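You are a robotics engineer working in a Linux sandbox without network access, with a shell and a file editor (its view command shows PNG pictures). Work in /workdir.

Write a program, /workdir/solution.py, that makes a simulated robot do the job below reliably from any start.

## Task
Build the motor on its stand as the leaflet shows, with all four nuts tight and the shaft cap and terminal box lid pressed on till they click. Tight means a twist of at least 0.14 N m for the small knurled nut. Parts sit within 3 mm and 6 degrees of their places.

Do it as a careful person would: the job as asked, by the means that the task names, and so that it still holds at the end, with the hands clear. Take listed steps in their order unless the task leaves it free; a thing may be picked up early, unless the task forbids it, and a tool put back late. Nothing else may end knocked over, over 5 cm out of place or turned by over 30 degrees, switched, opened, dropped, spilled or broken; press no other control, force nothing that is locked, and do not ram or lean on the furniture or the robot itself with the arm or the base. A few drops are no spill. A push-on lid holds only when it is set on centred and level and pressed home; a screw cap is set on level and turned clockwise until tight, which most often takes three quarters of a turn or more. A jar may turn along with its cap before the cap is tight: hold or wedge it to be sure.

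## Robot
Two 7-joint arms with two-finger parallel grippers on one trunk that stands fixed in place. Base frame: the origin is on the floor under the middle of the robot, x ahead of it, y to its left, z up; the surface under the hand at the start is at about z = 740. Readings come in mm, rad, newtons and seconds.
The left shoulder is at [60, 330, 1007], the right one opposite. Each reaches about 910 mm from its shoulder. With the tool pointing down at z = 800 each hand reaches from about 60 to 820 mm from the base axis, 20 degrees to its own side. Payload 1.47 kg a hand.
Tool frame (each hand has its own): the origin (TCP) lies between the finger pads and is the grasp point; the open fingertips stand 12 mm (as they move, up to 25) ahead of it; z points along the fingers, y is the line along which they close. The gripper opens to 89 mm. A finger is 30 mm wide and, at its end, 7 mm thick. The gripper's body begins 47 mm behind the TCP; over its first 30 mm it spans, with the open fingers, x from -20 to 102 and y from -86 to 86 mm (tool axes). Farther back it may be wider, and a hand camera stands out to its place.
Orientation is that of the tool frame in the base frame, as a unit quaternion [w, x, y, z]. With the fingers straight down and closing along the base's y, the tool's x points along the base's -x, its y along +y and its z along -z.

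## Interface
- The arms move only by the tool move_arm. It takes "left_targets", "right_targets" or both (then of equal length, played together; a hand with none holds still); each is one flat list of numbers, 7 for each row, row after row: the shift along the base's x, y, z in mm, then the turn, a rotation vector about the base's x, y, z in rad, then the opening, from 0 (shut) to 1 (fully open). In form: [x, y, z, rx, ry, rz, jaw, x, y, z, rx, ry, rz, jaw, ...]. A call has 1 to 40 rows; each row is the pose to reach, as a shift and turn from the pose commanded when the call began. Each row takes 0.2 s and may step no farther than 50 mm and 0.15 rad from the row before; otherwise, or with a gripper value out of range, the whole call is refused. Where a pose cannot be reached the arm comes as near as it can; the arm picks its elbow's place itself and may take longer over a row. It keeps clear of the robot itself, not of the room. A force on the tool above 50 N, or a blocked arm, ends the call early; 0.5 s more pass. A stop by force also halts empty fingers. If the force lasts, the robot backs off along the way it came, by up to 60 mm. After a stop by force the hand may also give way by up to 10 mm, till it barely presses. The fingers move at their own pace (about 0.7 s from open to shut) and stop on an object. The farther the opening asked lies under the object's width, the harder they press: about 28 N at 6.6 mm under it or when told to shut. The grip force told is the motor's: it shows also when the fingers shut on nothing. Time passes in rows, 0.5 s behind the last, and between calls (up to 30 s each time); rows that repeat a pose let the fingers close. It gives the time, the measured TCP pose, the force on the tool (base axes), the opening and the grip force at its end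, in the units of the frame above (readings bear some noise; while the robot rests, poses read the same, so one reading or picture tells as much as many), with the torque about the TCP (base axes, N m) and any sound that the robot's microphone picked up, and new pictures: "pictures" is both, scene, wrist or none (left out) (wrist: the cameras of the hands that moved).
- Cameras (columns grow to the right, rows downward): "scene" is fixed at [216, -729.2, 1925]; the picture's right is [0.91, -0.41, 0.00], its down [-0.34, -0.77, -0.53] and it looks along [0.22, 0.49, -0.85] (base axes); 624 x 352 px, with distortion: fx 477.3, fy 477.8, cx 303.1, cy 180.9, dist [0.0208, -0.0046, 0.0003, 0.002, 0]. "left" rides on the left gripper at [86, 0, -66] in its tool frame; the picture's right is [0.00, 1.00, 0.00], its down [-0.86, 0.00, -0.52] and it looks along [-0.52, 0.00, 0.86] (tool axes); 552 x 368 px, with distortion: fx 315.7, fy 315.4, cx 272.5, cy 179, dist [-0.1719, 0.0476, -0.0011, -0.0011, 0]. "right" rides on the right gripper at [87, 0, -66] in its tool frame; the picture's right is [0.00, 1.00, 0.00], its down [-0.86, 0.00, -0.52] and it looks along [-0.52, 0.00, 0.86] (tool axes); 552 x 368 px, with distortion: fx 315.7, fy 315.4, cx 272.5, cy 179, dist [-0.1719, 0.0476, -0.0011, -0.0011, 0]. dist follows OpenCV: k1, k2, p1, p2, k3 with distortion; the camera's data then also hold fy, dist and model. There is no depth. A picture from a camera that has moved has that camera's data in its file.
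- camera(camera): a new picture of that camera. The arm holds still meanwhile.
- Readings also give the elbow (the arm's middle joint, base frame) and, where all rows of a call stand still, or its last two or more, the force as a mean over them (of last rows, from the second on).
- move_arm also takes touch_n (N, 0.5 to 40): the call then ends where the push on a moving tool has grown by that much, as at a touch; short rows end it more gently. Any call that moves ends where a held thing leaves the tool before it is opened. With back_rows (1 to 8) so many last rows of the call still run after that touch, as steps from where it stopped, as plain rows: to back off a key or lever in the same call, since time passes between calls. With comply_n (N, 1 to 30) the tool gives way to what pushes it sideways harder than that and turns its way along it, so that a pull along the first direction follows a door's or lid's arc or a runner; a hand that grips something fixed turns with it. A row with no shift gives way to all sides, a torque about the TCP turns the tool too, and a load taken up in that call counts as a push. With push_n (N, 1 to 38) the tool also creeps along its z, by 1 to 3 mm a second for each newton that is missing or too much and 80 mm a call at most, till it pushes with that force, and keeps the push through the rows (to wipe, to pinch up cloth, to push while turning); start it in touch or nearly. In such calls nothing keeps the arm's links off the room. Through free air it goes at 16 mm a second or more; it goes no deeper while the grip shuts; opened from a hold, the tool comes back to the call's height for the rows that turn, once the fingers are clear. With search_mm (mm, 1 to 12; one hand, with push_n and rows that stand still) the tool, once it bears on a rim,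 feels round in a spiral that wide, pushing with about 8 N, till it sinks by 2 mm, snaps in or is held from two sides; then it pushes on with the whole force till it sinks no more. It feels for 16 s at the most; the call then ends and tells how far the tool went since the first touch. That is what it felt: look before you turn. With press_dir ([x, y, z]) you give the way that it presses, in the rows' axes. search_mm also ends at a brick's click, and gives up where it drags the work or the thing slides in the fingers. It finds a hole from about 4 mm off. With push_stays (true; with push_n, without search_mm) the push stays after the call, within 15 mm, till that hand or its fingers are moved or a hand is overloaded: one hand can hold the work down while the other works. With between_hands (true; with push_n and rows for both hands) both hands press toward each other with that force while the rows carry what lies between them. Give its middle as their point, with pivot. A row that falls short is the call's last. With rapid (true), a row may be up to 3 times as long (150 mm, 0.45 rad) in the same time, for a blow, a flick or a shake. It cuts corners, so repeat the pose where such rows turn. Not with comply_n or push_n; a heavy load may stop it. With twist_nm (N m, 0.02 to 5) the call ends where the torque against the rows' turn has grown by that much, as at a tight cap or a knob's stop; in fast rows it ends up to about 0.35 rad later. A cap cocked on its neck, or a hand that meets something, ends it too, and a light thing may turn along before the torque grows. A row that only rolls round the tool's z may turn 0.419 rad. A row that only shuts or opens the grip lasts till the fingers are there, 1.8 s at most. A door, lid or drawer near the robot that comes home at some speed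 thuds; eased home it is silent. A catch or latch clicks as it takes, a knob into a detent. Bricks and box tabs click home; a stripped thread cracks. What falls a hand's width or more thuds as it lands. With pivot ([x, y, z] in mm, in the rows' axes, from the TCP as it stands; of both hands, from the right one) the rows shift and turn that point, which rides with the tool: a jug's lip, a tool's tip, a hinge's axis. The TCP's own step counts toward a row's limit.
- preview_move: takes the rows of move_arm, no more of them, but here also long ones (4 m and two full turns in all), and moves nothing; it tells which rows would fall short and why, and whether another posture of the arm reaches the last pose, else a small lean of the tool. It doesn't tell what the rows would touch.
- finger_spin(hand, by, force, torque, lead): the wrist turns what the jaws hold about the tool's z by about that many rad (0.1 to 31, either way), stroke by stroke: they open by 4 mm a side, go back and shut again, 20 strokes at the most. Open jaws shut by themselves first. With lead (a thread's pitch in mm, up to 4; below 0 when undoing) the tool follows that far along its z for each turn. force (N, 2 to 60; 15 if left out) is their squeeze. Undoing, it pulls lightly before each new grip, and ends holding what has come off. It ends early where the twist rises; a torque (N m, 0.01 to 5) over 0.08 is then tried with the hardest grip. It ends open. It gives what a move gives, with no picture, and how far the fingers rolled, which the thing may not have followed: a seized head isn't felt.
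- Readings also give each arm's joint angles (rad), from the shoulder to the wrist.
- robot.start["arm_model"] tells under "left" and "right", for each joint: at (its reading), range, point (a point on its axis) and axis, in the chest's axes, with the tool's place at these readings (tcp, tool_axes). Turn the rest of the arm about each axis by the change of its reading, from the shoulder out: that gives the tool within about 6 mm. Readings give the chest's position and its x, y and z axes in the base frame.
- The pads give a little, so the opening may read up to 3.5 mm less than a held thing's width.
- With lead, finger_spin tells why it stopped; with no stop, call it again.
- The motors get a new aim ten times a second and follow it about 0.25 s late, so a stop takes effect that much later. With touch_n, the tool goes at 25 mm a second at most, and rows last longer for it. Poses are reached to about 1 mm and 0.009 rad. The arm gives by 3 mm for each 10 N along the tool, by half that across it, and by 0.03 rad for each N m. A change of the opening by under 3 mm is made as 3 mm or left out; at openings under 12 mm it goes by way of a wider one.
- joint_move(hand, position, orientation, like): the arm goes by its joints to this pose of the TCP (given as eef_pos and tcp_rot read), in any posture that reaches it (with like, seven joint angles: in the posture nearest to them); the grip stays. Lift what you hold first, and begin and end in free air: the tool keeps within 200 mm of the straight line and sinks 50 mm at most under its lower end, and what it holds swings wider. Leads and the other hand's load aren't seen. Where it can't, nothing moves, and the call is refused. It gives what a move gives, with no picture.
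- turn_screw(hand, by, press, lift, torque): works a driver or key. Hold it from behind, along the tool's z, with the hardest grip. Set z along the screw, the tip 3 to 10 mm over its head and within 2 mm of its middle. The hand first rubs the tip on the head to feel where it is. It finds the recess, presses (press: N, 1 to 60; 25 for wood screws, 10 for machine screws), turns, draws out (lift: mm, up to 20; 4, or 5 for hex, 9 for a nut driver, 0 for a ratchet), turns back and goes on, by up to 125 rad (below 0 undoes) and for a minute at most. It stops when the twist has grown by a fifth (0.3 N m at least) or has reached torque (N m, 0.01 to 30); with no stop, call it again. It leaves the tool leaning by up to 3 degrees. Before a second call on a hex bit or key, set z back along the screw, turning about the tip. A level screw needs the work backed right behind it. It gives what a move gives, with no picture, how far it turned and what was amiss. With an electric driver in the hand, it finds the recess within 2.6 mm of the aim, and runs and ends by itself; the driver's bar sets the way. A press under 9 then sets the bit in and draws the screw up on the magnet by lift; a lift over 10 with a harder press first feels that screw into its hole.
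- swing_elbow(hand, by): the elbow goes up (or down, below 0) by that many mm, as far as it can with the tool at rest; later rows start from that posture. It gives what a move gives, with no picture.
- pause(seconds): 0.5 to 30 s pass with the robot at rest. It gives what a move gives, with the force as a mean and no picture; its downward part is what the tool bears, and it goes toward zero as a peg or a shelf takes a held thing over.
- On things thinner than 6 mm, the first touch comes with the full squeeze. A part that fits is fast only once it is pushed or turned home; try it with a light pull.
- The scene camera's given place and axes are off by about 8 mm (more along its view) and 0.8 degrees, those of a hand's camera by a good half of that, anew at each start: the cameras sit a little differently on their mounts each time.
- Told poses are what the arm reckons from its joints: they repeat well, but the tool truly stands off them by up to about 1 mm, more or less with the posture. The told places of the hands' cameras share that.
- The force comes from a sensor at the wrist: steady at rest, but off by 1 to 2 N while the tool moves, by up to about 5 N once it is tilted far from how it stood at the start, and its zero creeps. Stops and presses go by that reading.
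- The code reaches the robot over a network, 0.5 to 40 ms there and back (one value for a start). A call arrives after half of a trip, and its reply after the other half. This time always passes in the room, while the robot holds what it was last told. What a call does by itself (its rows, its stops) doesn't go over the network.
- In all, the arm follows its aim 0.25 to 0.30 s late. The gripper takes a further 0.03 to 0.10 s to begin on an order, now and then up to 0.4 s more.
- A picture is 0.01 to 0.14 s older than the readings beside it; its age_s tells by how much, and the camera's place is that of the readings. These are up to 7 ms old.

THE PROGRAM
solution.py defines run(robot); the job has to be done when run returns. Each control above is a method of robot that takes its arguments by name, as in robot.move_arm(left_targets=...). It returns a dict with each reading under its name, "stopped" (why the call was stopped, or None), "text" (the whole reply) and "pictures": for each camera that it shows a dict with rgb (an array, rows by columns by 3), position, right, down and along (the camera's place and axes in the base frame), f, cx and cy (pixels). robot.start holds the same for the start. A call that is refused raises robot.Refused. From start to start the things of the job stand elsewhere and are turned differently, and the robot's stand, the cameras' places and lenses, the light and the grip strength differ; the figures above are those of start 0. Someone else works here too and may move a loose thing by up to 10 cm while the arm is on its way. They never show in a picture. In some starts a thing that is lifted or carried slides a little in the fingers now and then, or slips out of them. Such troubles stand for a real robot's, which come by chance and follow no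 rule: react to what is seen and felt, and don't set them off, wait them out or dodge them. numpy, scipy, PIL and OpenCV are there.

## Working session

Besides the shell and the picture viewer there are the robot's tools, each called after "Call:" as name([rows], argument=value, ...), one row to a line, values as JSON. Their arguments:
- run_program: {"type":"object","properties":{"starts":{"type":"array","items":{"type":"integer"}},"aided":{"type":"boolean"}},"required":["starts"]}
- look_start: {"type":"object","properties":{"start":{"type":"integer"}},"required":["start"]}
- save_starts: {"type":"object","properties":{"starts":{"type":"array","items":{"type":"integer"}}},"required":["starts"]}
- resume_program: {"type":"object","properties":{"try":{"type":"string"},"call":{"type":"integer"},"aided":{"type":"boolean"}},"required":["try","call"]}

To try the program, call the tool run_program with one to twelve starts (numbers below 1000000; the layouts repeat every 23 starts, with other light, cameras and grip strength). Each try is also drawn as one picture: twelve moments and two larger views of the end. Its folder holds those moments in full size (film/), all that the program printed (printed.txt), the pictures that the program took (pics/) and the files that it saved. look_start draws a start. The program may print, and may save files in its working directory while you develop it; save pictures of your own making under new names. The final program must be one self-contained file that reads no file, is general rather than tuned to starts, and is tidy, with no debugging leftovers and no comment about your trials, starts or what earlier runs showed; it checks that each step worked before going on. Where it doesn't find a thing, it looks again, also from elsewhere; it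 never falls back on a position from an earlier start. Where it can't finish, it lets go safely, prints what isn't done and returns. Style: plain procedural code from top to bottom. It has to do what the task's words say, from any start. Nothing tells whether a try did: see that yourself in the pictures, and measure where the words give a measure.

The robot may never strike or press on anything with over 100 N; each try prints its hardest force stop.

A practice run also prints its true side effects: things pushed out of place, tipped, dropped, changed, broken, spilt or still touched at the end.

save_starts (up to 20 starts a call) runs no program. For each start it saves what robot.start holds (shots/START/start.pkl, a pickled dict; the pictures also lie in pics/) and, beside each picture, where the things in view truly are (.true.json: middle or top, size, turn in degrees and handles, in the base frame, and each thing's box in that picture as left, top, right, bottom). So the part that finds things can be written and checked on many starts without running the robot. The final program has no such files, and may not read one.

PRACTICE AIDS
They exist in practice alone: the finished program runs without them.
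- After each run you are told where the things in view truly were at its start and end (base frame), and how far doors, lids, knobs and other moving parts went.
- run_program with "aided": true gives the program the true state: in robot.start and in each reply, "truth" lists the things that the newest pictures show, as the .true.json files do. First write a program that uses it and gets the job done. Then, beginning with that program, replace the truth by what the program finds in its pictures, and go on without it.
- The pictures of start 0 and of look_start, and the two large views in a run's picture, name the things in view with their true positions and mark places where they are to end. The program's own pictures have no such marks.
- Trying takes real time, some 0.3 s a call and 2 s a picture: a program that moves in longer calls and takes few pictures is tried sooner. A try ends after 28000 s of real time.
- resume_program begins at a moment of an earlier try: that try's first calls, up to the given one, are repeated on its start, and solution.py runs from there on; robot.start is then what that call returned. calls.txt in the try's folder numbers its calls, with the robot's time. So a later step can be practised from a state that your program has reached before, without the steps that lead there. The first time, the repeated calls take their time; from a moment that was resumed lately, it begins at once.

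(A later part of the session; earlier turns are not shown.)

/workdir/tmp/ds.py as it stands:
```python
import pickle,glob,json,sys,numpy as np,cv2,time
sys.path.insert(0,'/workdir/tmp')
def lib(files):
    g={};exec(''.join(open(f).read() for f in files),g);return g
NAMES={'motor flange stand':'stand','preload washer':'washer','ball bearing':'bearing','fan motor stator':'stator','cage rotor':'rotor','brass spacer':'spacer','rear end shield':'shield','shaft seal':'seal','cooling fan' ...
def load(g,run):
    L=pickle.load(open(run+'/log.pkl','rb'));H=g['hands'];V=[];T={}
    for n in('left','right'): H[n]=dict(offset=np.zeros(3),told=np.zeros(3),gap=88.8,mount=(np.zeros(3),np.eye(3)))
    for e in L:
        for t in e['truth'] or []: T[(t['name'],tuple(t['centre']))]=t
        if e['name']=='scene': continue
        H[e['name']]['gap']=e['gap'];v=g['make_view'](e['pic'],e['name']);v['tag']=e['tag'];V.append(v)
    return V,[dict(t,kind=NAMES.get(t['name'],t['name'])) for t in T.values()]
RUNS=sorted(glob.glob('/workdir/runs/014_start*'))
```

```bash
cd /workdir/src; cat 70_planning.py 90_job.py dev.py
```

```text
# ---------------------------------------------------------------- choosing a hand and its pose

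RELAY_COST = 60.0
# The hand slants this far each way with its fingertips on the table: a quarter turn in all.
LEANED_BACK, LEANED_OVER = 30, -60


@lru_cache(maxsize=None)
def hand_points(gap):
    """Points in layers through the fingers, the gripper's body with its camera, and the wrist."""
    side = gap / 2 + 42
    solids = finger_model(gap) + [box(-24, 24, -side, side, 0, -47), box(20, 104, -48, 48, 0, -47)]
    solids += [box(88, 112, -30, 30, 0, -75)]
    solids += [box(-x, x, -y, y, 0, z) for z in (-80, -120, -170, -220) for x, y in ((46, 24), (24, 56))]
    return np.vstack([grid(*[np.linspace(a, b, int((b - a) / 12) + 2) for a, b in (size[0:2], size[2:4])], size[5:])
                      for _, _, size in solids])


def obstacles(things):
    """Two maps of the heights to stay above: with a narrow berth, and with a wide one."""
    heights = np.maximum(state["others"], heights_of(things, 2))
    return [ndimage.maximum_filter(heights + extra * (heights > 0), size) for size, extra in ((3, 4), (9, 12))]


def crowding(points, maps):
    """How deep points lie in the obstacles."""
    heights = np.maximum(points[:, 2] - TABLE, 0)
    narrow, wide = (np.clip(cells_at(plan, points) - heights, 0, 20).sum() for plan in maps)
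    return 12 * np.sqrt(narrow) + np.sqrt(wide)


def carrying_heights(name, poses):
    """How high the TCP has to be, at each pose of a way, for the hand and its part to pass over everything."""
    hand = hands[name]
    rim = outline(with_all_edges(MODEL[hand["kind"]]), (1e3, 0, 0))[0]
    points = np.vstack([hand_points(round(hand["gap"])), rim @ hand["held"][1].T + hand["held"][0]])
    plan = np.maximum(obstacles(loose_things() + built_things())[1], 26) + TABLE + 8
    heights = []
    for pose in poses:
        turned = points @ tool_axes(*pose[3:]).T
        heights.append((cells_at(plan, turned + pose[:3]) - turned[:, 2]).max())
    heights[0], heights[-1] = max(heights[0], poses[0][2]), max(heights[-1], poses[-1][2])
    return heights


def tool_place(tips, yaw, pitch, gap):
    """Where the TCP is when the fingertips are at this place."""
    return tips - tip_reach(gap) * tool_axes(yaw, pitch)[:, 2]


def awkward(name, tips, yaw, pitch, gap, lift, maps):
    """How bad it is to go down to this pose from lift above it."""
    place = tool_place(tips, yaw, pitch, gap)
    points = hand_points(gap) @ tool_axes(yaw, pitch).T + place
    wrist = place - 247 * tool_axes(yaw, pitch)[:, 2]
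    cramped = max(0, 230 - apart(wrist, shoulder(name))) + max(0, 240 - wrist[0]) if abs(pitch) > 20 else 0
    return 8 * strain(name, place + (0, 0, lift), yaw, pitch) + crowding(points, maps) + cramped


def turning(name, place, yaw):
    """A small cost for turning the wrist from where it is."""
    hand = hands[name]
    return abs(yaw - bearing(name, place) - hand["yaw"] + bearing(name, hand["p"])) / 30


def way_in(name, step, pitch, maps):
    """How awkward it is for this hand to set the step's part in, and its best yaw for that."""
    part = PARTS[step.kind]
    low = step.seat + 6 * (step.kind == "nut")
    tips = placed_at(step, low + part.tips)[0]
    yaws = [wrist_yaw(name, tips, heading(state["stand"][1][:, 0]) + yaw) for yaw in step.yaws]
    yaws = yaws or [bearing(name, tips) + 184 * SIDE[name] + STROKE / 2]
    return min((awkward(name, tips, yaw, pitch, part.width + 7, step.hover - low, maps) + turning(name, tips, yaw), yaw)
               for yaw in yaws)


def open_gap(kind):
    return min(PARTS[kind].width + 10, FULL_GAP)


def grip_tips(kind, pose, yaw, pitch):
    """Where the fingertips go to take a loose part. Slanted, they hold it nearer to their lower corner."""
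    size, axes = PARTS[kind], tool_axes(yaw, pitch)
    tips = pose[0] + (pose[1][:, 2] * size.waist + 5 * axes[:, 2] if tilt_of(pose) else (0, 0, size.tips))
    if on_support(kind, pose):
        return tips
    slope = abs(axes[2, 0])
    lowest = spot_under(kind, pose)[2] + 15 * slope + (-1.5 if kind == "washer" else 0.8)
    if slope > 0.05:
        tips = tips + axes[:, 0] * np.sign(axes[2, 0]) * np.clip((lowest - tips[2]) / slope, 0, 9)
    return np.r_[tips[:2], max(tips[2], lowest)]


def grips_for(kind, pose):
    """The yaws and pitches that suit a part, each with the cost of its slant. A fallen part is taken
    so slanted that a quarter turn of the hand rights it, or else straight, to be laid elsewhere first."""
    if tilt_of(pose) == 180:
        return [(yaw, pitch, 100 * (pitch == 0)) for yaw in ANY for pitch in (LEANED_OVER, LEANED_BACK, 0)]
    if tilt_of(pose) == 90:
        top = heading(pose[1][:, 2])
        grips = [(top, LEANED_OVER, 0), (top + 180, LEANED_BACK, 30)]
        return grips if kind == "rotor" else grips + [(top, 0, 100), (top + 180, 0, 100)]
    yaws = QUARTERS if kind in SQUARE else ANY
    if kind == "washer" and on_support(kind, pose):
        yaws = 80, 90, 100, 260, 270, 280
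    return [(heading(pose[1][:, 0]) + yaw, pitch, 1.5 * abs(pitch)) for yaw in yaws for pitch in range(-20, 21, 5)]


def grasp_cost(name, kind, pose, yaw, pitch, maps):
    tips = grip_tips(kind, pose, yaw, pitch)
    distance = np.linalg.norm(tips - shoulder(name))
    return awkward(name, tips, yaw, pitch, open_gap(kind), 55, maps) + turning(name, tips, yaw) + distance / 50


def plan_grasp(part, step):
    """The hand, yaw and pitch to take a part with, and whether that hand can set it in so."""
    kind, pose = part["kind"], part["pose"]
    at_stand, at_part = obstacles(loose_things(part)), obstacles(loose_things(part) + built_things())
    relay = {"rotor": np.inf, "washer": 5 * RELAY_COST}.get(kind, RELAY_COST)
    relay += min(way_in(name, step, 0, at_stand)[0] for name in hands)
    options = []
    for name in hands:
        setting = {}
        for yaw, pitch, slant in grips_for(kind, pose):
            level = pitch + 90 * np.sign(-pitch) if tilt_of(pose) else pitch
            if level not in setting:
                fits = abs(level) <= PARTS[kind].pitch and (kind == "rotor" or not tilt_of(pose))
                setting[level] = way_in(name, step, level, at_stand)[0] if fits else np.inf
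            yaw = wrist_yaw(name, pose[0], yaw)
            missed = sum(abs(wrap(yaw - other, 180)) < 25 for other in part["missed"])
            cost = grasp_cost(name, kind, pose, yaw, pitch, at_part) + slant + 40 * missed + min(setting[level], relay)
            options.append((cost, name, yaw, pitch, setting[level] <= relay))
    return min(options)[1:]


def free_spots(name, step, maps):
    """(cost, spot) for spots on the table that this hand reaches, and the hand that is to set the part in."""
    at_stand = obstacles(loose_things())
    setter = min(hands, key=lambda other: way_in(other, step, 0, at_stand)[0] - 20 * (other == name))
    cells = state["cells"]
    room = ndimage.distance_transform_edt((maps[0] == 0) & state["bare"]) * CELL - PARTS[step.kind].radius
    cost = 400 / np.clip(room, 0.1, 70) + apart(cells, hands[name]["p"]) / 150
    for other in (name, setter):
        cost += np.maximum(abs(apart(cells, shoulder(other)) - 490) - 170, 0)
        cost += np.maximum(-SIDE[other] * cells[..., 1] - 220, 0)
    return [(-score, spot) for score, spot in peaks_of(-cost, cells, -np.inf, 15)[:6]]


def plan_set_down(name, step, pitch):
    """The pose in which to put the held part aside, so that it can be taken again, and the hand's yaw for that."""
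    kind, held = step.kind, hands[name]["held"]
    maps = obstacles(loose_things() + built_things())
    if kind == "rotor":
        spots = [(0, pose[0]) for model, pose in state["supports"] if model is MODEL["rotor holder"]][-1:]
    else:
        spots = free_spots(name, step, maps)
    options = []
    for cost, spot in spots:
        for yaw in (wrist_yaw(name, spot, yaw) for yaw in ANY):
            axes = tool_axes(yaw, pitch)
            tilt = tilt_of((spot, axes @ held[1]))
            pose = resting(kind, spot, tilt, heading((axes @ held[1])[:, 2 if tilt == 90 else 0]))
            tips = pose[0] - axes @ held[0] + tip_reach(PARTS[kind].width) * axes[:, 2]
            total = cost + awkward(name, tips, yaw, pitch, open_gap(kind), 55, maps) + turning(name, spot, yaw)
            if tilt == 90:
                total += min(grasp_cost(name, kind, pose, wrist_yaw(name, spot, a), b, maps) + slant
                             for a, b, slant in grips_for(kind, pose)[:2])
            options.append((total, yaw, pose))
    _, yaw, pose = min(options, key=lambda option: option[0])
    return pose, yaw


# ---------------------------------------------------------------- the job

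def free_hands(step):
    """After something went wrong: puts a held part aside, and draws empty fingers up and out."""
    for name, hand in hands.items():
        if hand["held"]:
            set_down(name, step)
        elif hand["p"][2] < TABLE + OVERHEAD - 20:
            open_fingers(name)
            rise(name, 50)


def follow_up(step):
    """Sees to a part that has left a hand, on purpose or not. True if it sits fast in its place."""
    name, place = state["released"]
    pose, seated = find_in_place(name, step) if apart(place, placed_at(step)[0]) < 10 else (None, False)
    if seated and (state["fast"] or step.kind not in FASTENED):
        return True
    state["fast"] = False
    if pose and step.kind == "nut":
        yaw = way_in(name, step, 0, obstacles(loose_things()))[1] - STROKE
        travel(name, tool_place(placed_at(step, 145)[0], yaw, 0, 30), yaw, 0, 30)
        screw_down(name, step)
        open_fingers(name)
        return False
    state["released"] = None
    if pose:
        note_part(step.kind, (pose[0], rz(heading(pose[1][:, 0]))))
    else:
        look_near(step.kind, place)
    return False


def bring(step):
    """Takes the step's part to its place, or else to where it can be taken better."""
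    part, name, yaw, pitch, direct = approach(step)
    grasp(name, part, yaw, pitch)
    if direct:
        set_in(name, step)
    else:
        set_down(name, step)


def do_step(step):
    state.update(released=None, fast=False)
    troubles, pending = [], False
    for _ in range(24):
        try:
            if pending:
                free_hands(step)
            pending = False
            if not state["released"]:
                bring(step)
            elif follow_up(step):
                return
        except Trouble as trouble:
            troubles.append(trouble)
            pending = True
            if len(troubles) > 8 or str(troubles).count("wasn't found") > 1:
                raise
    raise Trouble("the %s didn't get into its place" % step.kind)


def begin(robot):
    state.clear()
    state.update(robot=robot, done=0, parts=[], supports=[], fast=False)
    for name in ("right", "left"):
        hands[name] = dict(offset=np.zeros(3), aim=tool_axes(0, 0), yaw=0.0, pitch=0.0, jaw=1.0, held=None,
                           mount=upright(0, 0, 0))
    read(robot.start)
    for name in hands:
        unwind(name)
    survey()
    draw_stand_near()


def run(robot):
    try:
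        begin(robot)
        for step in STEPS[state["done"]:]:
            do_step(step)
            state["done"] += 1
    except (Trouble, robot.Refused) as trouble:
        print("Not done: %s (%s)." % (", ".join(step.kind for step in STEPS[state["done"]:]), trouble))
        with suppress(Trouble, robot.Refused):
            free_hands(STEPS[state["done"]])
    for name in hands:
        with suppress(Trouble, robot.Refused):
            park(name)


# ---- development hooks
import pickle, os, sys, time, glob, traceback
np.set_printoptions(suppress=True, precision=1, linewidth=200)
cv2.setNumThreads(1)
DEV=dict(calls=0,truth=[],t=0.,wall=time.time(),n=0)
NAMES={'motor flange stand':'stand','preload washer':'washer','ball bearing':'bearing','fan motor stator':'stator','cage rotor':'rotor','brass spacer':'spacer','rear end shield':'shield','shaft seal':'seal','cooling fan':'fan','run capacitor':'capacitor','small knurled nut':'nut','terminal box lid':'lid','shaft cap':'cap'}
LOG=open('log.txt','w',buffering=1);os.makedirs('dbg',exist_ok=True)
def log(*a): print(f"[{DEV['calls']} t{DEV['t']:.0f} w{time.time()-DEV['wall']:.0f}]",*a,file=LOG)
def who(depth=2):
    f=sys._getframe(depth);out=[]
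    while f and len(out)<2:
        n=f.f_code.co_name
        if n not in('call','move','shift','g','w','<listcomp>','<genexpr>','fit_','snap','snap_'): out.append(n)
        f=f.f_back
    return '<'.join(out)
def extra(r):
    return ' | '.join(l for l in r['text'].split('\n') if not any(k in l for k in('_eef_pos','_tcp_rot','_joint angles','_elbow','chest','_force:','_ft_torque','_finger_gap','joints allow','time_s','mean force')))[:260]
class Wrap:
    def __init__(s, robot): s.r=robot; s.start=robot.start; s.Refused=robot.Refused
    def __getattr__(s, k):
        f=getattr(s.r,k)
        def g(**kw):
            try: r=f(**kw)
            except Exception as e: log('REFUSED',k,who(1),e);raise
            DEV['calls']+=1;DEV['t']=r.get('time_s',DEV['t'])
            if r.get('truth'): DEV['truth']=r['truth']
            if k!='camera':
                n=kw.get('hand') or ('left' if 'left_targets' in kw else 'right');p=np.array(r[n+'_eef_pos']);gap=r[n+'_finger_gap']
                read(r);log(n[0].upper(),who(1),k if k!='move_arm' else len(kw[n+'_targets'])//7,'p',p,f"tip {p[2]-TABLE-tip_reach(gap):.1f} yaw {hands[n]['yaw']:.0f}/{hands[n]['pitch']:.0f} gap {gap} {r[n+'_gripper_force']:.0f}N F",np.array(r[n+'_force']),'T',r[n+'_ft_torque'],'j1,7',np.array(r[n+'_joint angles'])[[0,6]],extra(r))
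            return r
        return g
def overlay(tag,view,model,pose,others):
    u=edges_in(view,model,pose,others)[1];sc=2
    im=cv2.resize(view['rgb'][:,:,::-1],None,fx=sc,fy=sc,interpolation=cv2.INTER_CUBIC)
    for q in u: cv2.circle(im,tuple(int(t) for t in ((q+.5)*sc-.5)*16),7,(0,255,255),-1,cv2.LINE_AA,4)
    DEV['n']+=1;cv2.imwrite(f"dbg/{DEV['calls']:04d}_{tag}_{DEV['n']}.jpg",im[::-1,::-1])
def kind_of(model): return next((k for k,m in MODEL.items() if m[0] is model[0]),'?')
def truth_near(kind,p):
    T=[t for t in DEV['truth'] if NAMES.get(t['name'])==kind]
    if not T: return ''
    t=min(T,key=lambda t:np.linalg.norm((t['centre']-p)[:2]))
    return f"TRUE-est {(t['centre']-p)[:2]} z {t['foot_top_z'][0]-TABLE:.0f} tilt {t['tilt']} yaw {t['yaw']}"
def show_pose(kind,v,out,pose):
    off=np.array([2.1,0,0])*(kind=='stand')
    return f"mv {(out[0]-pose[0])@v['tool'][1]} z {out[0][2]-TABLE:.1f} lean {lean_of(out[1]):.1f} yaw {heading(out[1][:,0]):.1f} at {out[0][:2]} "+truth_near(kind,(middle_of(kind,out) if kind in PARTS else out[0])+out[1]@off)
_fit=fit
def fit_(views,model,pose,spread,others=(),*a,**k):
    out,share=_fit(views,model,pose,spread,others,*a,**k);w=who(1);kind=kind_of(model)
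    if 'slide_to_fit' not in w:
        v=views[0]
        log(f"  fit {w} {kind} q {share:.2f} n {len(edges_in(v,model,out,others)[0])}",show_pose(kind,v,out,pose))
        if 'follow_stand' not in w: overlay(w.split('<')[0]+'_'+kind,v,model,out,others)
    return out,share
fit=fit_
_identify=identify
def identify(view,kind,spot,within,expected=None):
    out,q=_identify(view,kind,spot,within,expected)
    log(f"  identify {kind} q {q:.2f} col {colour_share(view,kind,out):.2f}",show_pose(kind,view,out,expected or (spot,None)))
    overlay('identify_'+kind,view,loose_model(kind,out),out,());return out,q
_snap=snap
def snap_(name):
    v=_snap(name);h=hands[name]
    pickle.dump(dict(view={k:x for k,x in v.items() if k not in('rgb','image')},png=cv2.imencode('.png',v['rgb'])[1],hand=h,truth=DEV['truth'],who=who(1),
        state={k:state.get(k) for k in('stand','done','parts','supports','fast','released')}),open(f"dbg/{DEV['calls']:04d}.pkl",'wb'))
    return v
snap=snap_
def traced(fn,show):
    def w(*a,**k):
        try: out=fn(*a,**k)
        except Trouble as e: log('!!',fn.__name__,'TROUBLE',e);raise
        log('**',fn.__name__,show(out,*a));return out
    return w
plan_grasp=traced(plan_grasp,lambda o,p,s:f"{p['kind']} {p['pose'][0]} -> {o[0]} {o[1]:.0f} {o[2]} {o[3]}")
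plan_set_down=traced(plan_set_down,lambda o,*a:f"{o[0][0]} tilt {tilt_of(o[0])} yaw {o[1]:.0f}")
calibrate=traced(calibrate,lambda o,n,*a:f"{n} {o[0][0]} {heading(o[0][1][:,0]):.1f} q {o[1]:.2f} {hands[n]['mount'][0]}")
find_stand=traced(find_stand,lambda o,*a:round(o[0],2))
add_parts=traced(add_parts,lambda o,*a:' '.join(f"{p['kind']}{p['pose'][0][:2].round()}" for p in state['parts'])+' MISSING '+str([k for k in PARTS if missing(k)]))
find_in_place=traced(find_in_place,lambda o,n,s:f"{s.kind} {o[0] and round(o[0][0][2]-TABLE,1)} {o[1]} fast {state['fast']}")
measure_hold=traced(measure_hold,lambda o,n,v:f"held {hands[n]['held'][0]} level {level_pitch(n):.1f}")
stray_spots=traced(stray_spots,lambda o,v,k,*a:f"{k} {[list(np.round(q)) for q in o[:5]]}")
lower=traced(lower,lambda o,n,z,f:f"{hands[n]['kind']} foot {o:.1f}")
start_thread=traced(start_thread,lambda o,n,s:f"{o} foot {foot_height(n):.1f}")
for _n in 'approach grasp set_in set_down free_hands follow_up look_near look_everywhere'.split(): globals()[_n]=traced(globals()[_n],lambda *a:'')
START=int(os.getcwd().split('_start')[-1])
if os.path.exists('/workdir/tmp/inject.py'): exec(open('/workdir/tmp/inject.py').read())
_tamp=tamp
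def tamp(name,step):
    snap(name);log('** before tamp',truth_near('bearing',placed_at(step)[0]));_tamp(name,step)
find_stand_again=traced(find_stand_again,lambda *a:state['stand'][0])
_do_step=do_step
def do_step(step):
    pickle.dump(dict(hands=hands,state={k:v for k,v in state.items() if k!='robot'},calls=DEV['calls']),open(f"ck_{DEV['t']:.1f}.pkl",'wb'))
    if state['done']>=DEV.get('stop',99): raise SystemError('stop')
    log('=== STEP',state['done'],step.kind);_do_step(step)
_begin=begin
def begin(robot):
    if robot.start['time_s']<1: return _begin(robot)
    start=os.getcwd().split('_start')[-1]
    d=pickle.load(open(sorted(glob.glob(f"/workdir/runs/*_start{start}/ck_{robot.start['time_s']:.1f}.pkl"))[0],'rb'))
    hands.update(d['hands']);state.update(d['state'],robot=robot);DEV.update(calls=d['calls'],t=robot.start['time_s']);read(robot.start)
_run=run
def run(robot):
    try: _run(Wrap(robot))
    except SystemError: pass
    except Exception: log(traceback.format_exc());print('CRASH',traceback.format_exc()[-200:])
    log('END',state.get('done'))
```

```bash
cd /workdir/src; cat 80_handling.py; cat ../tmp/lg.py ../tmp/sumlog.py ../tmp/mk.sh
```

```text
# ---------------------------------------------------------------- taking the parts

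def approach(step):
    """Brings a hand over the step's part, and looks until the part lies where the hand expects it."""
    kind = step.kind
    for _ in range(7):
        if not any(part["kind"] == kind for part in state["parts"]):
            look_everywhere(kind)
        parts = [part for part in state["parts"] if part["kind"] == kind]
        if not parts:
            break
        part = min(parts, key=lambda part: apart(part["pose"][0], placed_at(step)[0]) * (1 + len(part["missed"])))
        if not parts[-1]["missed"] and parts[-1].get("put aside"):
            part = parts[-1]
        name, yaw, pitch, direct = plan_grasp(part, step)
        make_room(name)
        gap, spot = open_gap(kind) if kind == "stator" else 60, spot_under(kind, part["pose"])
        above = np.r_[grip_tips(kind, part["pose"], yaw, pitch)[:2], spot[2] + height_of(part) + 32 + abs(pitch) / 4]
        travel(name, within_reach(name, tool_place(above, yaw, pitch, gap), yaw, pitch), yaw, pitch, gap)
        pose, quality = identify(snap(name), kind, spot, 12, part["pose"])
        if quality < 0.2:
            forget_part(part)
            look_near(kind, spot)
            continue
        off, turned = np.linalg.norm(pose[0] - part["pose"][0]), np.degrees(turn_vector(pose[1] @ part["pose"][1].T))
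        part["pose"] = pose
        if off < 5 and np.linalg.norm(turned) < 8:
            return part, name, yaw + turned[2], pitch, direct
    raise Trouble("the %s wasn't found" % kind)


def height_of(part):
    return 2 * half_height(part["kind"], tilt_of(part["pose"]))


def grasp(name, part, yaw, pitch):
    """Goes down round a loose part by touch, grips it and lifts it."""
    hand, kind, pose = hands[name], part["kind"], part["pose"]
    size, spot = PARTS[kind], spot_under(kind, pose)
    tips = grip_tips(kind, pose, yaw, pitch)
    place = tool_place(tips, yaw, pitch, size.width)
    move(name, gap=open_gap(kind))
    settle(name, place + (0, 0, spot[2] + height_of(part) + 10 + abs(pitch) / 4 - tips[2]), yaw, pitch)
    if not move(name, [(place, yaw, pitch)], touch_n=6)["stopped"] and hand["p"][2] > place[2] + 1:
        move(name, [(place, yaw, pitch)], touch_n=6)
    part["missed"].append(yaw)
    if hand["p"][2] > place[2] + 3:
        rise(name, 40)
        look_near(kind, spot)
        raise Trouble("the fingers met something beside the %s" % kind)
    move(name, gap=size.width - size.squeeze, rest=2)
    if not -4 < hand["gap"] - size.width < 2.2:
        raise Trouble("the fingers didn't get hold of the %s" % kind)
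    place, axes = compose(invert((hand["p"], hand["R"])), pose)
    hand.update(held=(place * (1, 0, 1), axes), kind=kind)
    forget_part(part)
    if on_support(kind, pose):
        state["supports"].append((MODEL[SUPPORT[kind][0]], pose))
    rise(name, 55 if kind == "rotor" else 25)


def level_pitch(name):
    """The pitch at which the held part is upright."""
    up = hands[name]["held"][1][:, 2]
    return np.degrees(np.arctan2(-up[0], -up[2]))


def place_for(name, foot, yaw, pitch):
    """Where the TCP is when the held part's foot is at this place."""
    return foot - tool_axes(yaw, pitch) @ hands[name]["held"][0]


def foot_height(name):
    return held_pose(name)[0][2] - TABLE


def lower(name, z, push):
    """Lowers the held part till its foot is at z or meets something. Gives the height that it got to."""
    check_hold(name, shift(name, (0, 0, z - foot_height(name)), touch_n=push, step=4))
    return foot_height(name)


def open_fingers(name):
    move(name, gap=hands[name]["gap"] + 8, rest=2)


def set_down(name, step):
    """Puts the held part aside, to be taken again: upright if the hand can slant so far, else on its side."""
    level = level_pitch(name)
    pitches = [level + turned for turned in (0, -90, 90, -180, 180)]
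    pitch = next(pitch for pitch in pitches if LEANED_OVER - 3 < pitch < LEANED_BACK + 3)
    pose, yaw = plan_set_down(name, step, pitch)
    above, z = 55 if step.kind == "rotor" else 30, pose[0][2] - TABLE
    travel(name, place_for(name, pose[0] + (0, 0, above), yaw, pitch), yaw, pitch)
    settle(name, place_for(name, pose[0] + (0, 0, above - 4), yaw, pitch), yaw, pitch)
    if lower(name, z - 12, 4) > z + 24:
        raise Trouble("the %s can't be put down" % step.kind)
    open_fingers(name)
    hands[name]["held"] = None
    note_part(step.kind, pose)
    state["parts"][-1]["put aside"] = True
    rise(name, above + 10)


# ---------------------------------------------------------------- setting the parts in

def measure_hold(name, view):
    """Finds the part in the fingers anew: where it was gripped, or else slid down and swung round."""
    hand = hands[name]
    kind, level = hand["kind"], rz(hand["yaw"])
    model, pivot, square, long = MODEL[kind], PARTS[kind].tips + 3, kind in SQUARE, kind == "rotor"
    expected = compose(view["tool"], hand["held"])
    pose, share = fit([view], model, expected, (0.1 if long else 0.7, 0.3, 0.1, 0, 0, square), (), level, pivot)
    swings = np.arange(-45, 46) if long else np.arange(-24, 25, 12)
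    slid = search(view, model, expected, grid([0], [0], np.arange(-15, 5, 0.5), [0], swings, [0]), level, pivot)
    slid, slid_share = fit([view], model, slid, (0.2, 0.3, 1, 0, 0.5, square), (), level, pivot)
    swung = not long and lean_of(expected[1].T @ slid[1]) > 6
    if slid_share > max(share + 0.2 - 0.06 * apart(pose[0], expected[0]), 0.55 * swung):
        pose = slid
    hand["held"] = compose(invert(view["tool"]), pose)
    if swung and pose is slid:
        raise Trouble("the %s has swung round in the fingers" % kind)


def follow_stand(view, others):
    """Fits the stand's pose anew, for this hand and posture. Gives the share of its edges that were found."""
    steps = np.arange(-4, 4.1)
    crept = search(view, MODEL["stand"], state["stand"], grid(steps, steps, [0], [0], [0], steps / 2), others=others)
    (stand, share), (crept, crept_share) = (fit([view], MODEL["stand"], pose, (1, 1, 0, 0, 0, 0.5), others)
                                            for pose in (state["stand"], crept))
    state["stand"] = crept if crept_share > share + 0.08 else stand
    return max(share, crept_share)


def find_stand_again(name):
    """Looks from high up for a stand that has been moved."""
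    for turned in (30, 150):
        view, old = look_at(name, state["stand"][0] + (0, 0, 55), 400, turned, -12), state["stand"]
        for size, angle, blur in ((110, 32, 2.5), (12, 6, 1.0)):
            steps = np.linspace(-size, size, 45)
            moves = grid(steps, steps, [0], [0], [0], np.linspace(-angle, angle, 11))
            state["stand"] = search(view, MODEL["stand"], state["stand"], moves, others=motor(), blur=blur)
        if follow_stand(view, motor()) > 0.4:
            return
        state["stand"] = old
    raise Trouble("the stand wasn't found")


def line_up(name, step):
    """Brings the held part over its place, looks at both, and lines them up."""
    hand = hands[name]
    for _ in range(4):
        pitch = level_pitch(name)
        yaw = way_in(name, step, pitch, obstacles(loose_things()))[1]
        travel(name, place_for(name, placed_at(step, step.hover + 3)[0], yaw, pitch), yaw, pitch)
        view = snap(name)
        measure_hold(name, view)
        if follow_stand(view, motor() + [(MODEL[step.kind], held_pose(name))]) < 0.31:
            find_stand_again(name)
        elif abs(level_pitch(name) - pitch) < 6:
            break
    else:
        raise Trouble("the %s can't be lined up" % step.kind)
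    if step.kind in SQUARE:
        yaw = hand["yaw"] + wrap(heading(state["stand"][1][:, 0]) - heading(held_pose(name)[1][:, 0]), 90)
    if step.kind == "rotor":
        pitch = level_pitch(name)
    settle(name, place_for(name, placed_at(step, step.hover - 4)[0], yaw, pitch), yaw, pitch)


def feel_in(name, step, sidestep):
    """Lowers the held part by touch. Where it meets a rim, tries again sidestep mm to each side."""
    hand = hands[name]
    middle = hand["p"]
    for angle in range(0, 420 if sidestep else 1, 60):
        if angle:
            rise(name, 5)
            aside = np.r_[middle[:2], hand["p"][2]] + rz(angle) @ (sidestep, 0, 0)
            settle(name, aside, hand["yaw"], hand["pitch"])
        if lower(name, step.seat - 4, step.push) < step.caught or state["fast"]:
            return True
    return False


def press_home(name, step):
    """Pushes a part that is in the rest of its way. False if it ought to click and doesn't."""
    if step.kind not in FASTENED:
        if foot_height(name) > step.seat + 2:
            lower(name, step.seat - 6, 2 * step.push)
        return True
    for push in (12, 20, 28):
        if not state["fast"]:
            lower(name, step.seat - 10, push)
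    return state["fast"]


def start_thread(name, step):
    """Gives the nut its first turn under a light push. True if it then holds against a pull."""
    check_hold(name, roll(name, -STROKE, push_n=4))
    start = foot_height(name)
    check_hold(name, shift(name, (0, 0, 8), touch_n=6, step=1))
    return foot_height(name) < min(start + 2.5, step.caught + 1.5)


def screw_down(name, step):
    """Runs the nut down its stud stroke by stroke, and tightens it."""
    hand, width = hands[name], PARTS["nut"].width
    for stroke in range(11):
        roll(name, STROKE, before=width + 8.5)
        if stroke == 0:
            settle(name, tool_place(placed_at(step, 123.5)[0], 0, 0, width), hand["yaw"], 0)
        if roll(name, -STROKE, before=width - 3.6, twist_nm=0.08)["stopped"]:
            break
    for torque in (0.22, 0.22, 0.18):
        if "torque" in (call("finger_spin", hand=name, by=6.0, lead=1.0, torque=torque)["stopped"] or ""):
            state["fast"] = True
            break
    hand["jaw"] = hand["gap"] / FULL_GAP


def tamp(name, step):
    """Presses a bearing that was let go above its seat down with the fingertips, till it lies flush."""
    hand, top = hands[name], step.seat + PARTS[step.kind].height
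    for push in (8, 16, 28):
        rise(name, 12)
        move(name, gap=14)
        shift(name, (0, 0, TABLE + top - 6 + tip_reach(14) - hand["p"][2]), touch_n=push, step=4)
        if hand["p"][2] - tip_reach(14) < TABLE + top + 1.5:
            break
    rise(name, 12)
    move(name, gap=open_gap(step.kind))


def set_in(name, step):
    """Lowers the held part into its place, makes it fast and lets go of it."""
    for sidestep in (0, 0, 1.6, 3.0):
        line_up(name, step)
        if feel_in(name, step, sidestep) and (start_thread if step.kind == "nut" else press_home)(name, step):
            release(name)
            if step.kind == "nut":
                screw_down(name, step)
            open_fingers(name)
            if step.kind == "bearing" and state["released"][1][2] > TABLE + step.seat + 2:
                tamp(name, step)
            return
        rise(name, step.hover - foot_height(name))
    raise Trouble("the %s doesn't go in" % step.kind)


def find_in_place(name, step):
    """Looks at the step's place from above. Gives the part's pose there, if any, and whether that is its seat."""
    hand, part, model = hands[name], PARTS[step.kind], MODEL[step.kind]
    tips = placed_at(step, max(step.hover + part.tips, step.seat + part.height + 25))[0]
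    yaw, pitch = hand["yaw"], hand["pitch"]
    travel(name, within_reach(name, tool_place(tips, yaw, pitch, hand["gap"]), yaw, pitch), yaw, pitch, within=np.inf)
    view, goal, others, square = snap(name), placed_at(step), built_things(), step.kind in SQUARE
    follow_stand(view, motor() + [(model, goal)])
    goal = placed_at(step)
    share = fit([view], model, goal, (0.5, 0.5, 0.3, 0, 0, 2 * square), others)[1]
    aside = np.arange(-6, 7, 1.5) if step.hover < 100 else [0]
    pose = search(view, model, goal, grid(aside, aside, np.arange(2, step.hover - step.seat - 9, 0.7), [0], [0], [0]),
                  others=others)
    pose, high_share = fit([view], model, pose, (0.3, 0.3, 2, 3, 3, 2 * square), others)
    if high_share > max(share + 0.15, 0.72 if step.kind == "washer" else 0.4) and pose[0][2] > goal[0][2] + 3:
        return pose, False
    return (goal, True) if share > 0.25 or step.kind == "washer" else (None, False)


def draw_stand_near():
    """Where the far studs are out of reach, slides the stand a little toward an arm, by its box or its cup."""
    stand = state["stand"]
    places = [placed_at(step, step.hover + PARTS[step.kind].tips + 28)[0] for step in STEPS if not PARTS[step.kind].pitch]
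    beyond = max(min(stretch(name, place, 0, 0) for name in hands) for place in places) - REACH
    if beyond < 3:
        return
    name = min(hands, key=lambda name: apart(stand[0], shoulder(name)))
    maps = obstacles(loose_things())
    base = grid(np.linspace(-100, 100, 41), np.linspace(-65, 65, 27), [0]) @ stand[1].T + stand[0]
    inward = unit((shoulder(name) - stand[0]) * (1, 1, 0))
    ways = [length * rz(angle) @ inward for length, angle in grid(range(6, 41, 2), range(-30, 31, 10))]
    way = min(ways, key=lambda way: 10 * abs(beyond + 8 - way @ inward) + crowding(base + way, [maps[0], 0 * maps[0]]))
    handle = min(STEPS[-2:], key=lambda step: apart(placed_at(step)[0], shoulder(name)))
    yaw = wrist_yaw(name, stand[0], heading(stand[0] - placed_at(handle)[0]))
    make_room(name)
    travel(name, tool_place(placed_at(handle, 100)[0], yaw, 0, 40), yaw, 0, 56)
    follow_stand(snap(name), ())
    settle(name, tool_place(placed_at(handle, 84)[0], yaw, 0, 40), yaw, 0)
    if not shift(name, (0, 0, -25), touch_n=8)["stopped"]:
        move(name, gap=25, rest=2)
        start = hands[name]["p"]
        shift(name, way, touch_n=35, step=4)
        state["stand"] = state["stand"][0] + (hands[name]["p"] - start) * (1, 1, 0), state["stand"][1]
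        move(name, gap=56, rest=2)
    rise(name, 45)
    for _ in range(2):
        follow_stand(snap(name), ())


import sys,re,glob
run,start,a,b=sys.argv[1],sys.argv[2],int(sys.argv[3]),int(sys.argv[4])
flt=sys.argv[5] if len(sys.argv)>5 else None
for l in open(glob.glob(f'/workdir/runs/{run}_start{start}')[0]+'/log.txt'):
    m=re.match(r'\[(\d+) t\d+ w\d+\]',l)
    if not m:
        print(l.rstrip()[:200]);continue
    if not a<=int(m.group(1))<=b: continue
    if flt and not re.search(flt,l): continue
    l=m.group(1)+l[m.end():].rstrip()
    l=re.sub(r' T \[.*?\] j1,7 \[.*?\]','',l); l=re.sub(r'\s+',' ',l).replace('[ ','[').replace(' ]',']')
    l=l.replace('the force on the tool changed by as much as was asked','TOUCH').replace('moved(tool)','mv').replace('intool col','col').replace('<do_step','')
    l=re.sub(r'; the commanded pose now li.*','',l);l=re.sub(r'stopped in row (\d+) \(\w+ hand\):',r'@\1',l)
    if 'add_parts' in l: l=l.split()[0]+' add_parts MISSING'+l.split('MISSING')[1]
    print(l[:210])
import sys,re,glob
for d in sorted(glob.glob(f'/workdir/runs/{sys.argv[1]}_start*')):
    out=[];seen=set()
    for l in open(d+'/log.txt'):
        c=re.match(r'\[(\d+)',l);c=c.group(1) if c else ''
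        if '=== STEP' in l: out.append('|'+l.split()[-1][:4])
        elif 'TROUBLE' in l:
            t=l.split('TROUBLE')[1].strip().replace('the ','').replace(' in fingers','').replace("hand didn't get to where it was sent","short");out.append(f'[{c} {t}]')
        elif '** find_in_place' in l and ' False fast' in l: out.append(f'({c} unseated)')
        elif 'look_at' in l and 'STEP' not in l and out and out[-1]!='L': out.append('L')
        elif '** start_thread False' in l: out.append(f'({c} nothread)')
        elif 'unwind' in l and 'begin' not in l: out.append('U')
        elif 'plan_grasp' in l and l.strip().endswith('False'): out.append('relay')
        elif 'Traceback' in l or 'REFUSED' in l: out.append('CRASH '+l[:80])
        elif ' END ' in l: out.append(l.strip())
        if 'heard' in l and 'snap' not in l: out.append(f"<{c} {l.split('heard')[1].strip()[:20]}>")
    print(d.split('start')[-1],' '.join(out))
#!/bin/bash
cd /workdir/src; cat "$@" > /workdir/solution.py; python3 -m py_compile /workdir/solution.py
```

```bash
cd /workdir; python3 tmp/sumlog.py 021; python3 tmp/lg.py 021 72 0 70 'draw_stand|calibrate|STEP'; python3 tmp/lg.py 021 81 0 70 'draw_stand|calibrate|STEP'
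```

```text
55 |wash |bear |stat L |roto |spac |bear |shie |nut U |nut |nut |nut |seal |fan |cap |lid |capa [402 t858 w2438] END 16
56 |wash |bear |stat |roto |spac |bear [129 bearing slipped out of fingers] L |shie |nut |nut |nut |nut |seal |fan |cap [348 cap slipped out of fingers] L relay <365 : thud | stopped in > [365 cap slipped out of fingers] L |lid |capa [420 t882 w2368] END 16
57 |wash |bear |stat |roto |spac |bear |shie |nut |nut |nut |nut |seal |fan |cap |lid |capa [385 t856 w2641] END 16
59 |wash |bear |stat |roto |spac |bear |shie |nut |nut |nut [257 nut slipped out of fingers] L |nut L [328 nut slipped out of fingers] L U L relay L relay relay L relay relay L relay relay U L [397 nut wasn't found] relay L relay relay L relay relay relay L relay [436 nut wasn't found] [439 t1014 w2323] END 10
60 |wash |bear |stat |roto |spac |bear L |shie |nut |nut |nut |nut |seal |fan |cap |lid |capa [370 t822 w2320] END 16
61 |wash |bear |stat |roto |spac L |bear |shie |nut relay |nut |nut |nut |seal |fan |cap |lid [416 lid doesn't go in] |capa [456 t934 w2685] END 16
63 |wash |bear |stat |roto |spac |bear relay |shie relay |nut |nut |nut |nut |seal L |fan |cap |lid relay |capa [423 t894 w2445] END 16
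64 |wash |bear |stat |roto |spac |bear |shie |nut |nut |nut |nut |seal |fan |cap |lid |capa [366 t816 w2278] END 16
72 |wash L |bear L |stat |roto |spac |bear |shie |nut |nut |nut relay [301 left short] [314 left short] (336 nothread) (389 unseated) L relay U L [413 fingers met something beside nut] relay L [427 fingers met something beside nut] relay L [441 fingers met something beside nut] relay L [455 fingers met something beside nut] relay U L [470 fingers met something beside nut] relay L [482 fingers met something beside nut] relay L [496 fingers met something beside nut] [497 t994 w2289] END 9
77 |wash |bear |stat |roto |spac |bear |shie relay |nut U |nut |nut |nut |seal |fan |cap relay |lid |capa [406 t829 w2308] END 16
81 |wash L
85 |wash |bear |stat |roto |spac |bear [129 bearing slipped out of fingers] L |shie relay |nut |nut |nut |nut |seal |fan (354 unseated) L U L <364 : thud, thud> L [414 fan wasn't found] L U L [461 fan wasn't found] [464 t1023 w2602] END 12
14 ** calibrate right [712.3 107.4 740.] 5.4 q 0.68 [-1.3 1.9 -11.5]
31 ** calibrate left [712.9 105.8 740.] 5.1 q 0.72 [-2.6 -4.7 -1.1]
60 L travel<draw_stand_near 11 p [644.7 98.5 863.9] tip 102.3 yaw 5/0 gap 55.9 0N F [0.1 -0.4 0.3]
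61 fit follow_stand<draw_stand_near stand q 0.74 n 1294 mv [-0.5 -0.1 -0.] z 0.0 lean 0.0 yaw 5.1 at [713.4 105.8] TRUE-est [0.5 0.1] z 0 tilt 0 yaw 5.0
61 fit follow_stand<draw_stand_near stand q 0.74 n 1294 mv [-0.5 -0.1 -0.] z 0.0 lean 0.0 yaw 5.1 at [713.4 105.8] TRUE-est [0.5 0.1] z 0 tilt 0 yaw 5.0
62 L settle<draw_stand_near 2 p [646.1 100. 848.3] tip 86.7 yaw 5/0 gap 55.9 0N F [0.2 -0.4 -0.1]
63 L settle<draw_stand_near 2 p [644.9 100.5 847.4] tip 85.8 yaw 5/0 gap 55.9 0N F [0.3 -0.2 -0.1]
64 L settle<draw_stand_near 2 p [645.9 99.1 847.1] tip 85.5 yaw 5/0 gap 55.9 0N F [0.5 0.1 0.4]
65 L settle<draw_stand_near 2 p [646.2 100.3 848.6] tip 87.0 yaw 5/0 gap 55.9 0N F [0.3 -0.2 0.]
66 L draw_stand_near<begin 1 p [645.5 99.8 822.7] tip 61.1 yaw 5/0 gap 55.9 0N F [0.7 -0.4 0.3]
67 L draw_stand_near<begin 2 p [645.6 99.4 822.9] tip 58.7 yaw 5/0 gap 36.8 27N F [0.6 -1.9 0.8]
68 L draw_stand_near<begin 10 p [620.5 119.2 825.9] tip 61.7 yaw 5/1 gap 36.4 28N F [12.8 -10.9 -2.1]
69 L draw_stand_near<begin 2 p [620.4 119.2 825.9] tip 64.4 yaw 5/1 gap 56.4 0N F [0.1 -0.4 0.5]
70 L rise<draw_stand_near 4 p [615. 125.1 868.5] tip 107.0 yaw 5/0 gap 56.4 0N F [-0.1 -0.6 -0.1]
14 ** calibrate right [697. 110.2 740.] -0.2 q 0.71 [0.6 6.5 1.6]
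31 ** calibrate left [697.9 110.9 740.] -0.2 q 0.76 [-2.9 1.4 -3.2]
38 L travel<draw_stand_near 13 p [629.2 111. 863.5] tip 101.9 yaw -0/0 gap 56.0 0N F [0.3 0.3 -0.1]
39 fit follow_stand<draw_stand_near stand q 0.76 n 1321 mv [-0.4 0.4 0.] z 0.0 lean 0.0 yaw -0.1 at [698.2 111.4] TRUE-est [-0.3 -1.4] z 0 tilt 0 yaw 0.0
39 fit follow_stand<draw_stand_near stand q 0.76 n 1321 mv [-0.4 -0.6 -0.] z 0.0 lean 0.0 yaw -0.1 at [698.2 111.4] TRUE-est [-0.3 -1.4] z 0 tilt 0 yaw 0.0
40 L settle<draw_stand_near 2 p [628.9 110.6 849.1] tip 87.5 yaw -0/0 gap 56.0 0N F [0.3 0.1 0.1]
41 L draw_stand_near<begin 1 p [628.8 110.9 824.2] tip 62.6 yaw -0/0 gap 56.0 0N F [0.5 0.2 0.1]
42 L draw_stand_near<begin 2 p [628.7 111. 824.3] tip 60.1 yaw -0/0 gap 36.8 26N F [0.4 0.8 0.1]
43 L draw_stand_near<begin 8 p [601. 112.3 825.9] tip 61.4 yaw -0/0 gap 32.8 22N F [1.9 2.3 2.1]
44 L draw_stand_near<begin 2 p [599.1 109.8 823.9] tip 62.3 yaw -0/0 gap 56.0 0N F [0.3 0.1 0.1]
45 L rise<draw_stand_near 4 p [599.2 110.4 869.5] tip 107.9 yaw -0/0 gap 56.0 0N F [0.3 0.2 0.]
46 fit follow_stand<draw_stand_near stand q 0.28 n 1376 mv [-0.5 -0.2 0.] z 0.0 lean 0.0 yaw -0.5 at [671.1 112.5] TRUE-est [20.8 -1.4] z 0 tilt 0 yaw -1.0
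46 fit follow_stand<draw_stand_near stand q 0.24 n 1377 mv [0.3 -0.2 -0.] z 0.0 lean 0.0 yaw -0.5 at [674.2 112.5] TRUE-est [17.7 -1.5] z 0 tilt 0 yaw -1.0
47 fit follow_stand<draw_stand_near stand q 0.28 n 1375 mv [-0. -0.1 0.] z 0.0 lean 0.0 yaw -0.6 at [671.1 112.3] TRUE-est [20.8 -1.3] z 0 tilt 0 yaw -1.0
47 fit follow_stand<draw_stand_near stand q 0.28 n 1375 mv [-0. -0.1 0.] z 0.0 lean 0.0 yaw -0.6 at [671.1 112.3] TRUE-est [20.8 -1.3] z 0 tilt 0 yaw -1.0
47 === STEP 0 washer
```

```bash
cd /workdir; cat tmp/plan.py; ls runs/021_start72 | head -40; ls shots | head -50
```

```text
from ds import *
np.set_printoptions(suppress=True,precision=1,linewidth=170)
g=lib(sorted(glob.glob('/workdir/src/[0-9]*.py')));globals().update({k:v for k,v in g.items() if not k.startswith('__')})
M=pickle.load(open('/workdir/tmp/mounts.pkl','rb'))
for i in map(int,sys.argv[1:]):
    r=RUNS[i];V,T=load(g,r);S=M[r]['S'];t0=time.time()
    state.update({"done":0,"parts":[],"supports":[],"stand":S})
    for n in SIDE: hands[n].update(mount=M[r][n],p=np.array([400,SIDE[n]*420,1060.]),yaw=50*SIDE[n],pitch=0,held=None)
    take_stock(V);t1=time.time();txt=''
    if i in(3,12): state['stand']=(S[0]+38*unit((shoulder('left' if S[0][1]>0 else 'right')-S[0])*(1,1,0)),S[1])
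    for step in STEPS:
        part=[p for p in state['parts'] if p['kind']==step.kind][0];kind=step.kind
        n,y,p,d=plan_grasp(part,step)
        tips=grip_tips(kind,part['pose'],y,p)
        c=awkward(n,tips,y,p,open_gap(step.kind),55,obstacles(loose_things(part)+built_things()))
        w=way_in(n,step,p,obstacles(loose_things(part)))
        forget_part(part)
        if on_support(kind,part['pose']): state['supports'].append((MODEL[SUPPORT[kind][0]],part['pose']))
        h=hands[n];place=tool_place(tips,y,p,PARTS[kind].width)
        h.update(p=place+(0,0,25),yaw=y,pitch=p,R=tool_axes(y,p),kind=kind,gap=PARTS[kind].width,held=compose(invert((place,tool_axes(y,p))),part['pose']))
        txt+=f" {step.kind[:4]} {n[0]}{SIDE[n]*(y-bearing(n,part['pose'][0])):.0f}"+(f"/{p}" if p else '')+(f" c{c:.0f}" if c>5 else '')+(f" in{w[0]:.0f}" if w[0]>11 else '')+('' if d else f" RELAY{plan_set_down(n,step,p)[0][0][:2]}")
        if d:
            R=route(n,place_for(n,placed_at(step,step.hover+3)[0],w[1],p),w[1],p,25.)
            txt+=f" [{len(R)} {R[0][0][2]-740:.0f} {max(q[0][2] for q in R)-740:.0f} {R[-1][0][2]-740:.0f}];"
        h['held']=None
        state['done']+=1
    print(r[-2:],round(t1-t0),round(time.time()-t1),txt,flush=True)
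calls.txt
ck_153.7.pkl
ck_185.1.pkl
ck_224.6.pkl
ck_258.2.pkl
ck_284.1.pkl
ck_312.0.pkl
ck_337.8.pkl
ck_362.0.pkl
ck_466.0.pkl
ck_560.2.pkl
dbg
film
film.png
log.txt
pics
printed.txt
solution.py
0
1
10
11
12
13
14
15
16
17
18
19
2
20
21
22
23
24
3
4
46
5
6
7
8
9
```

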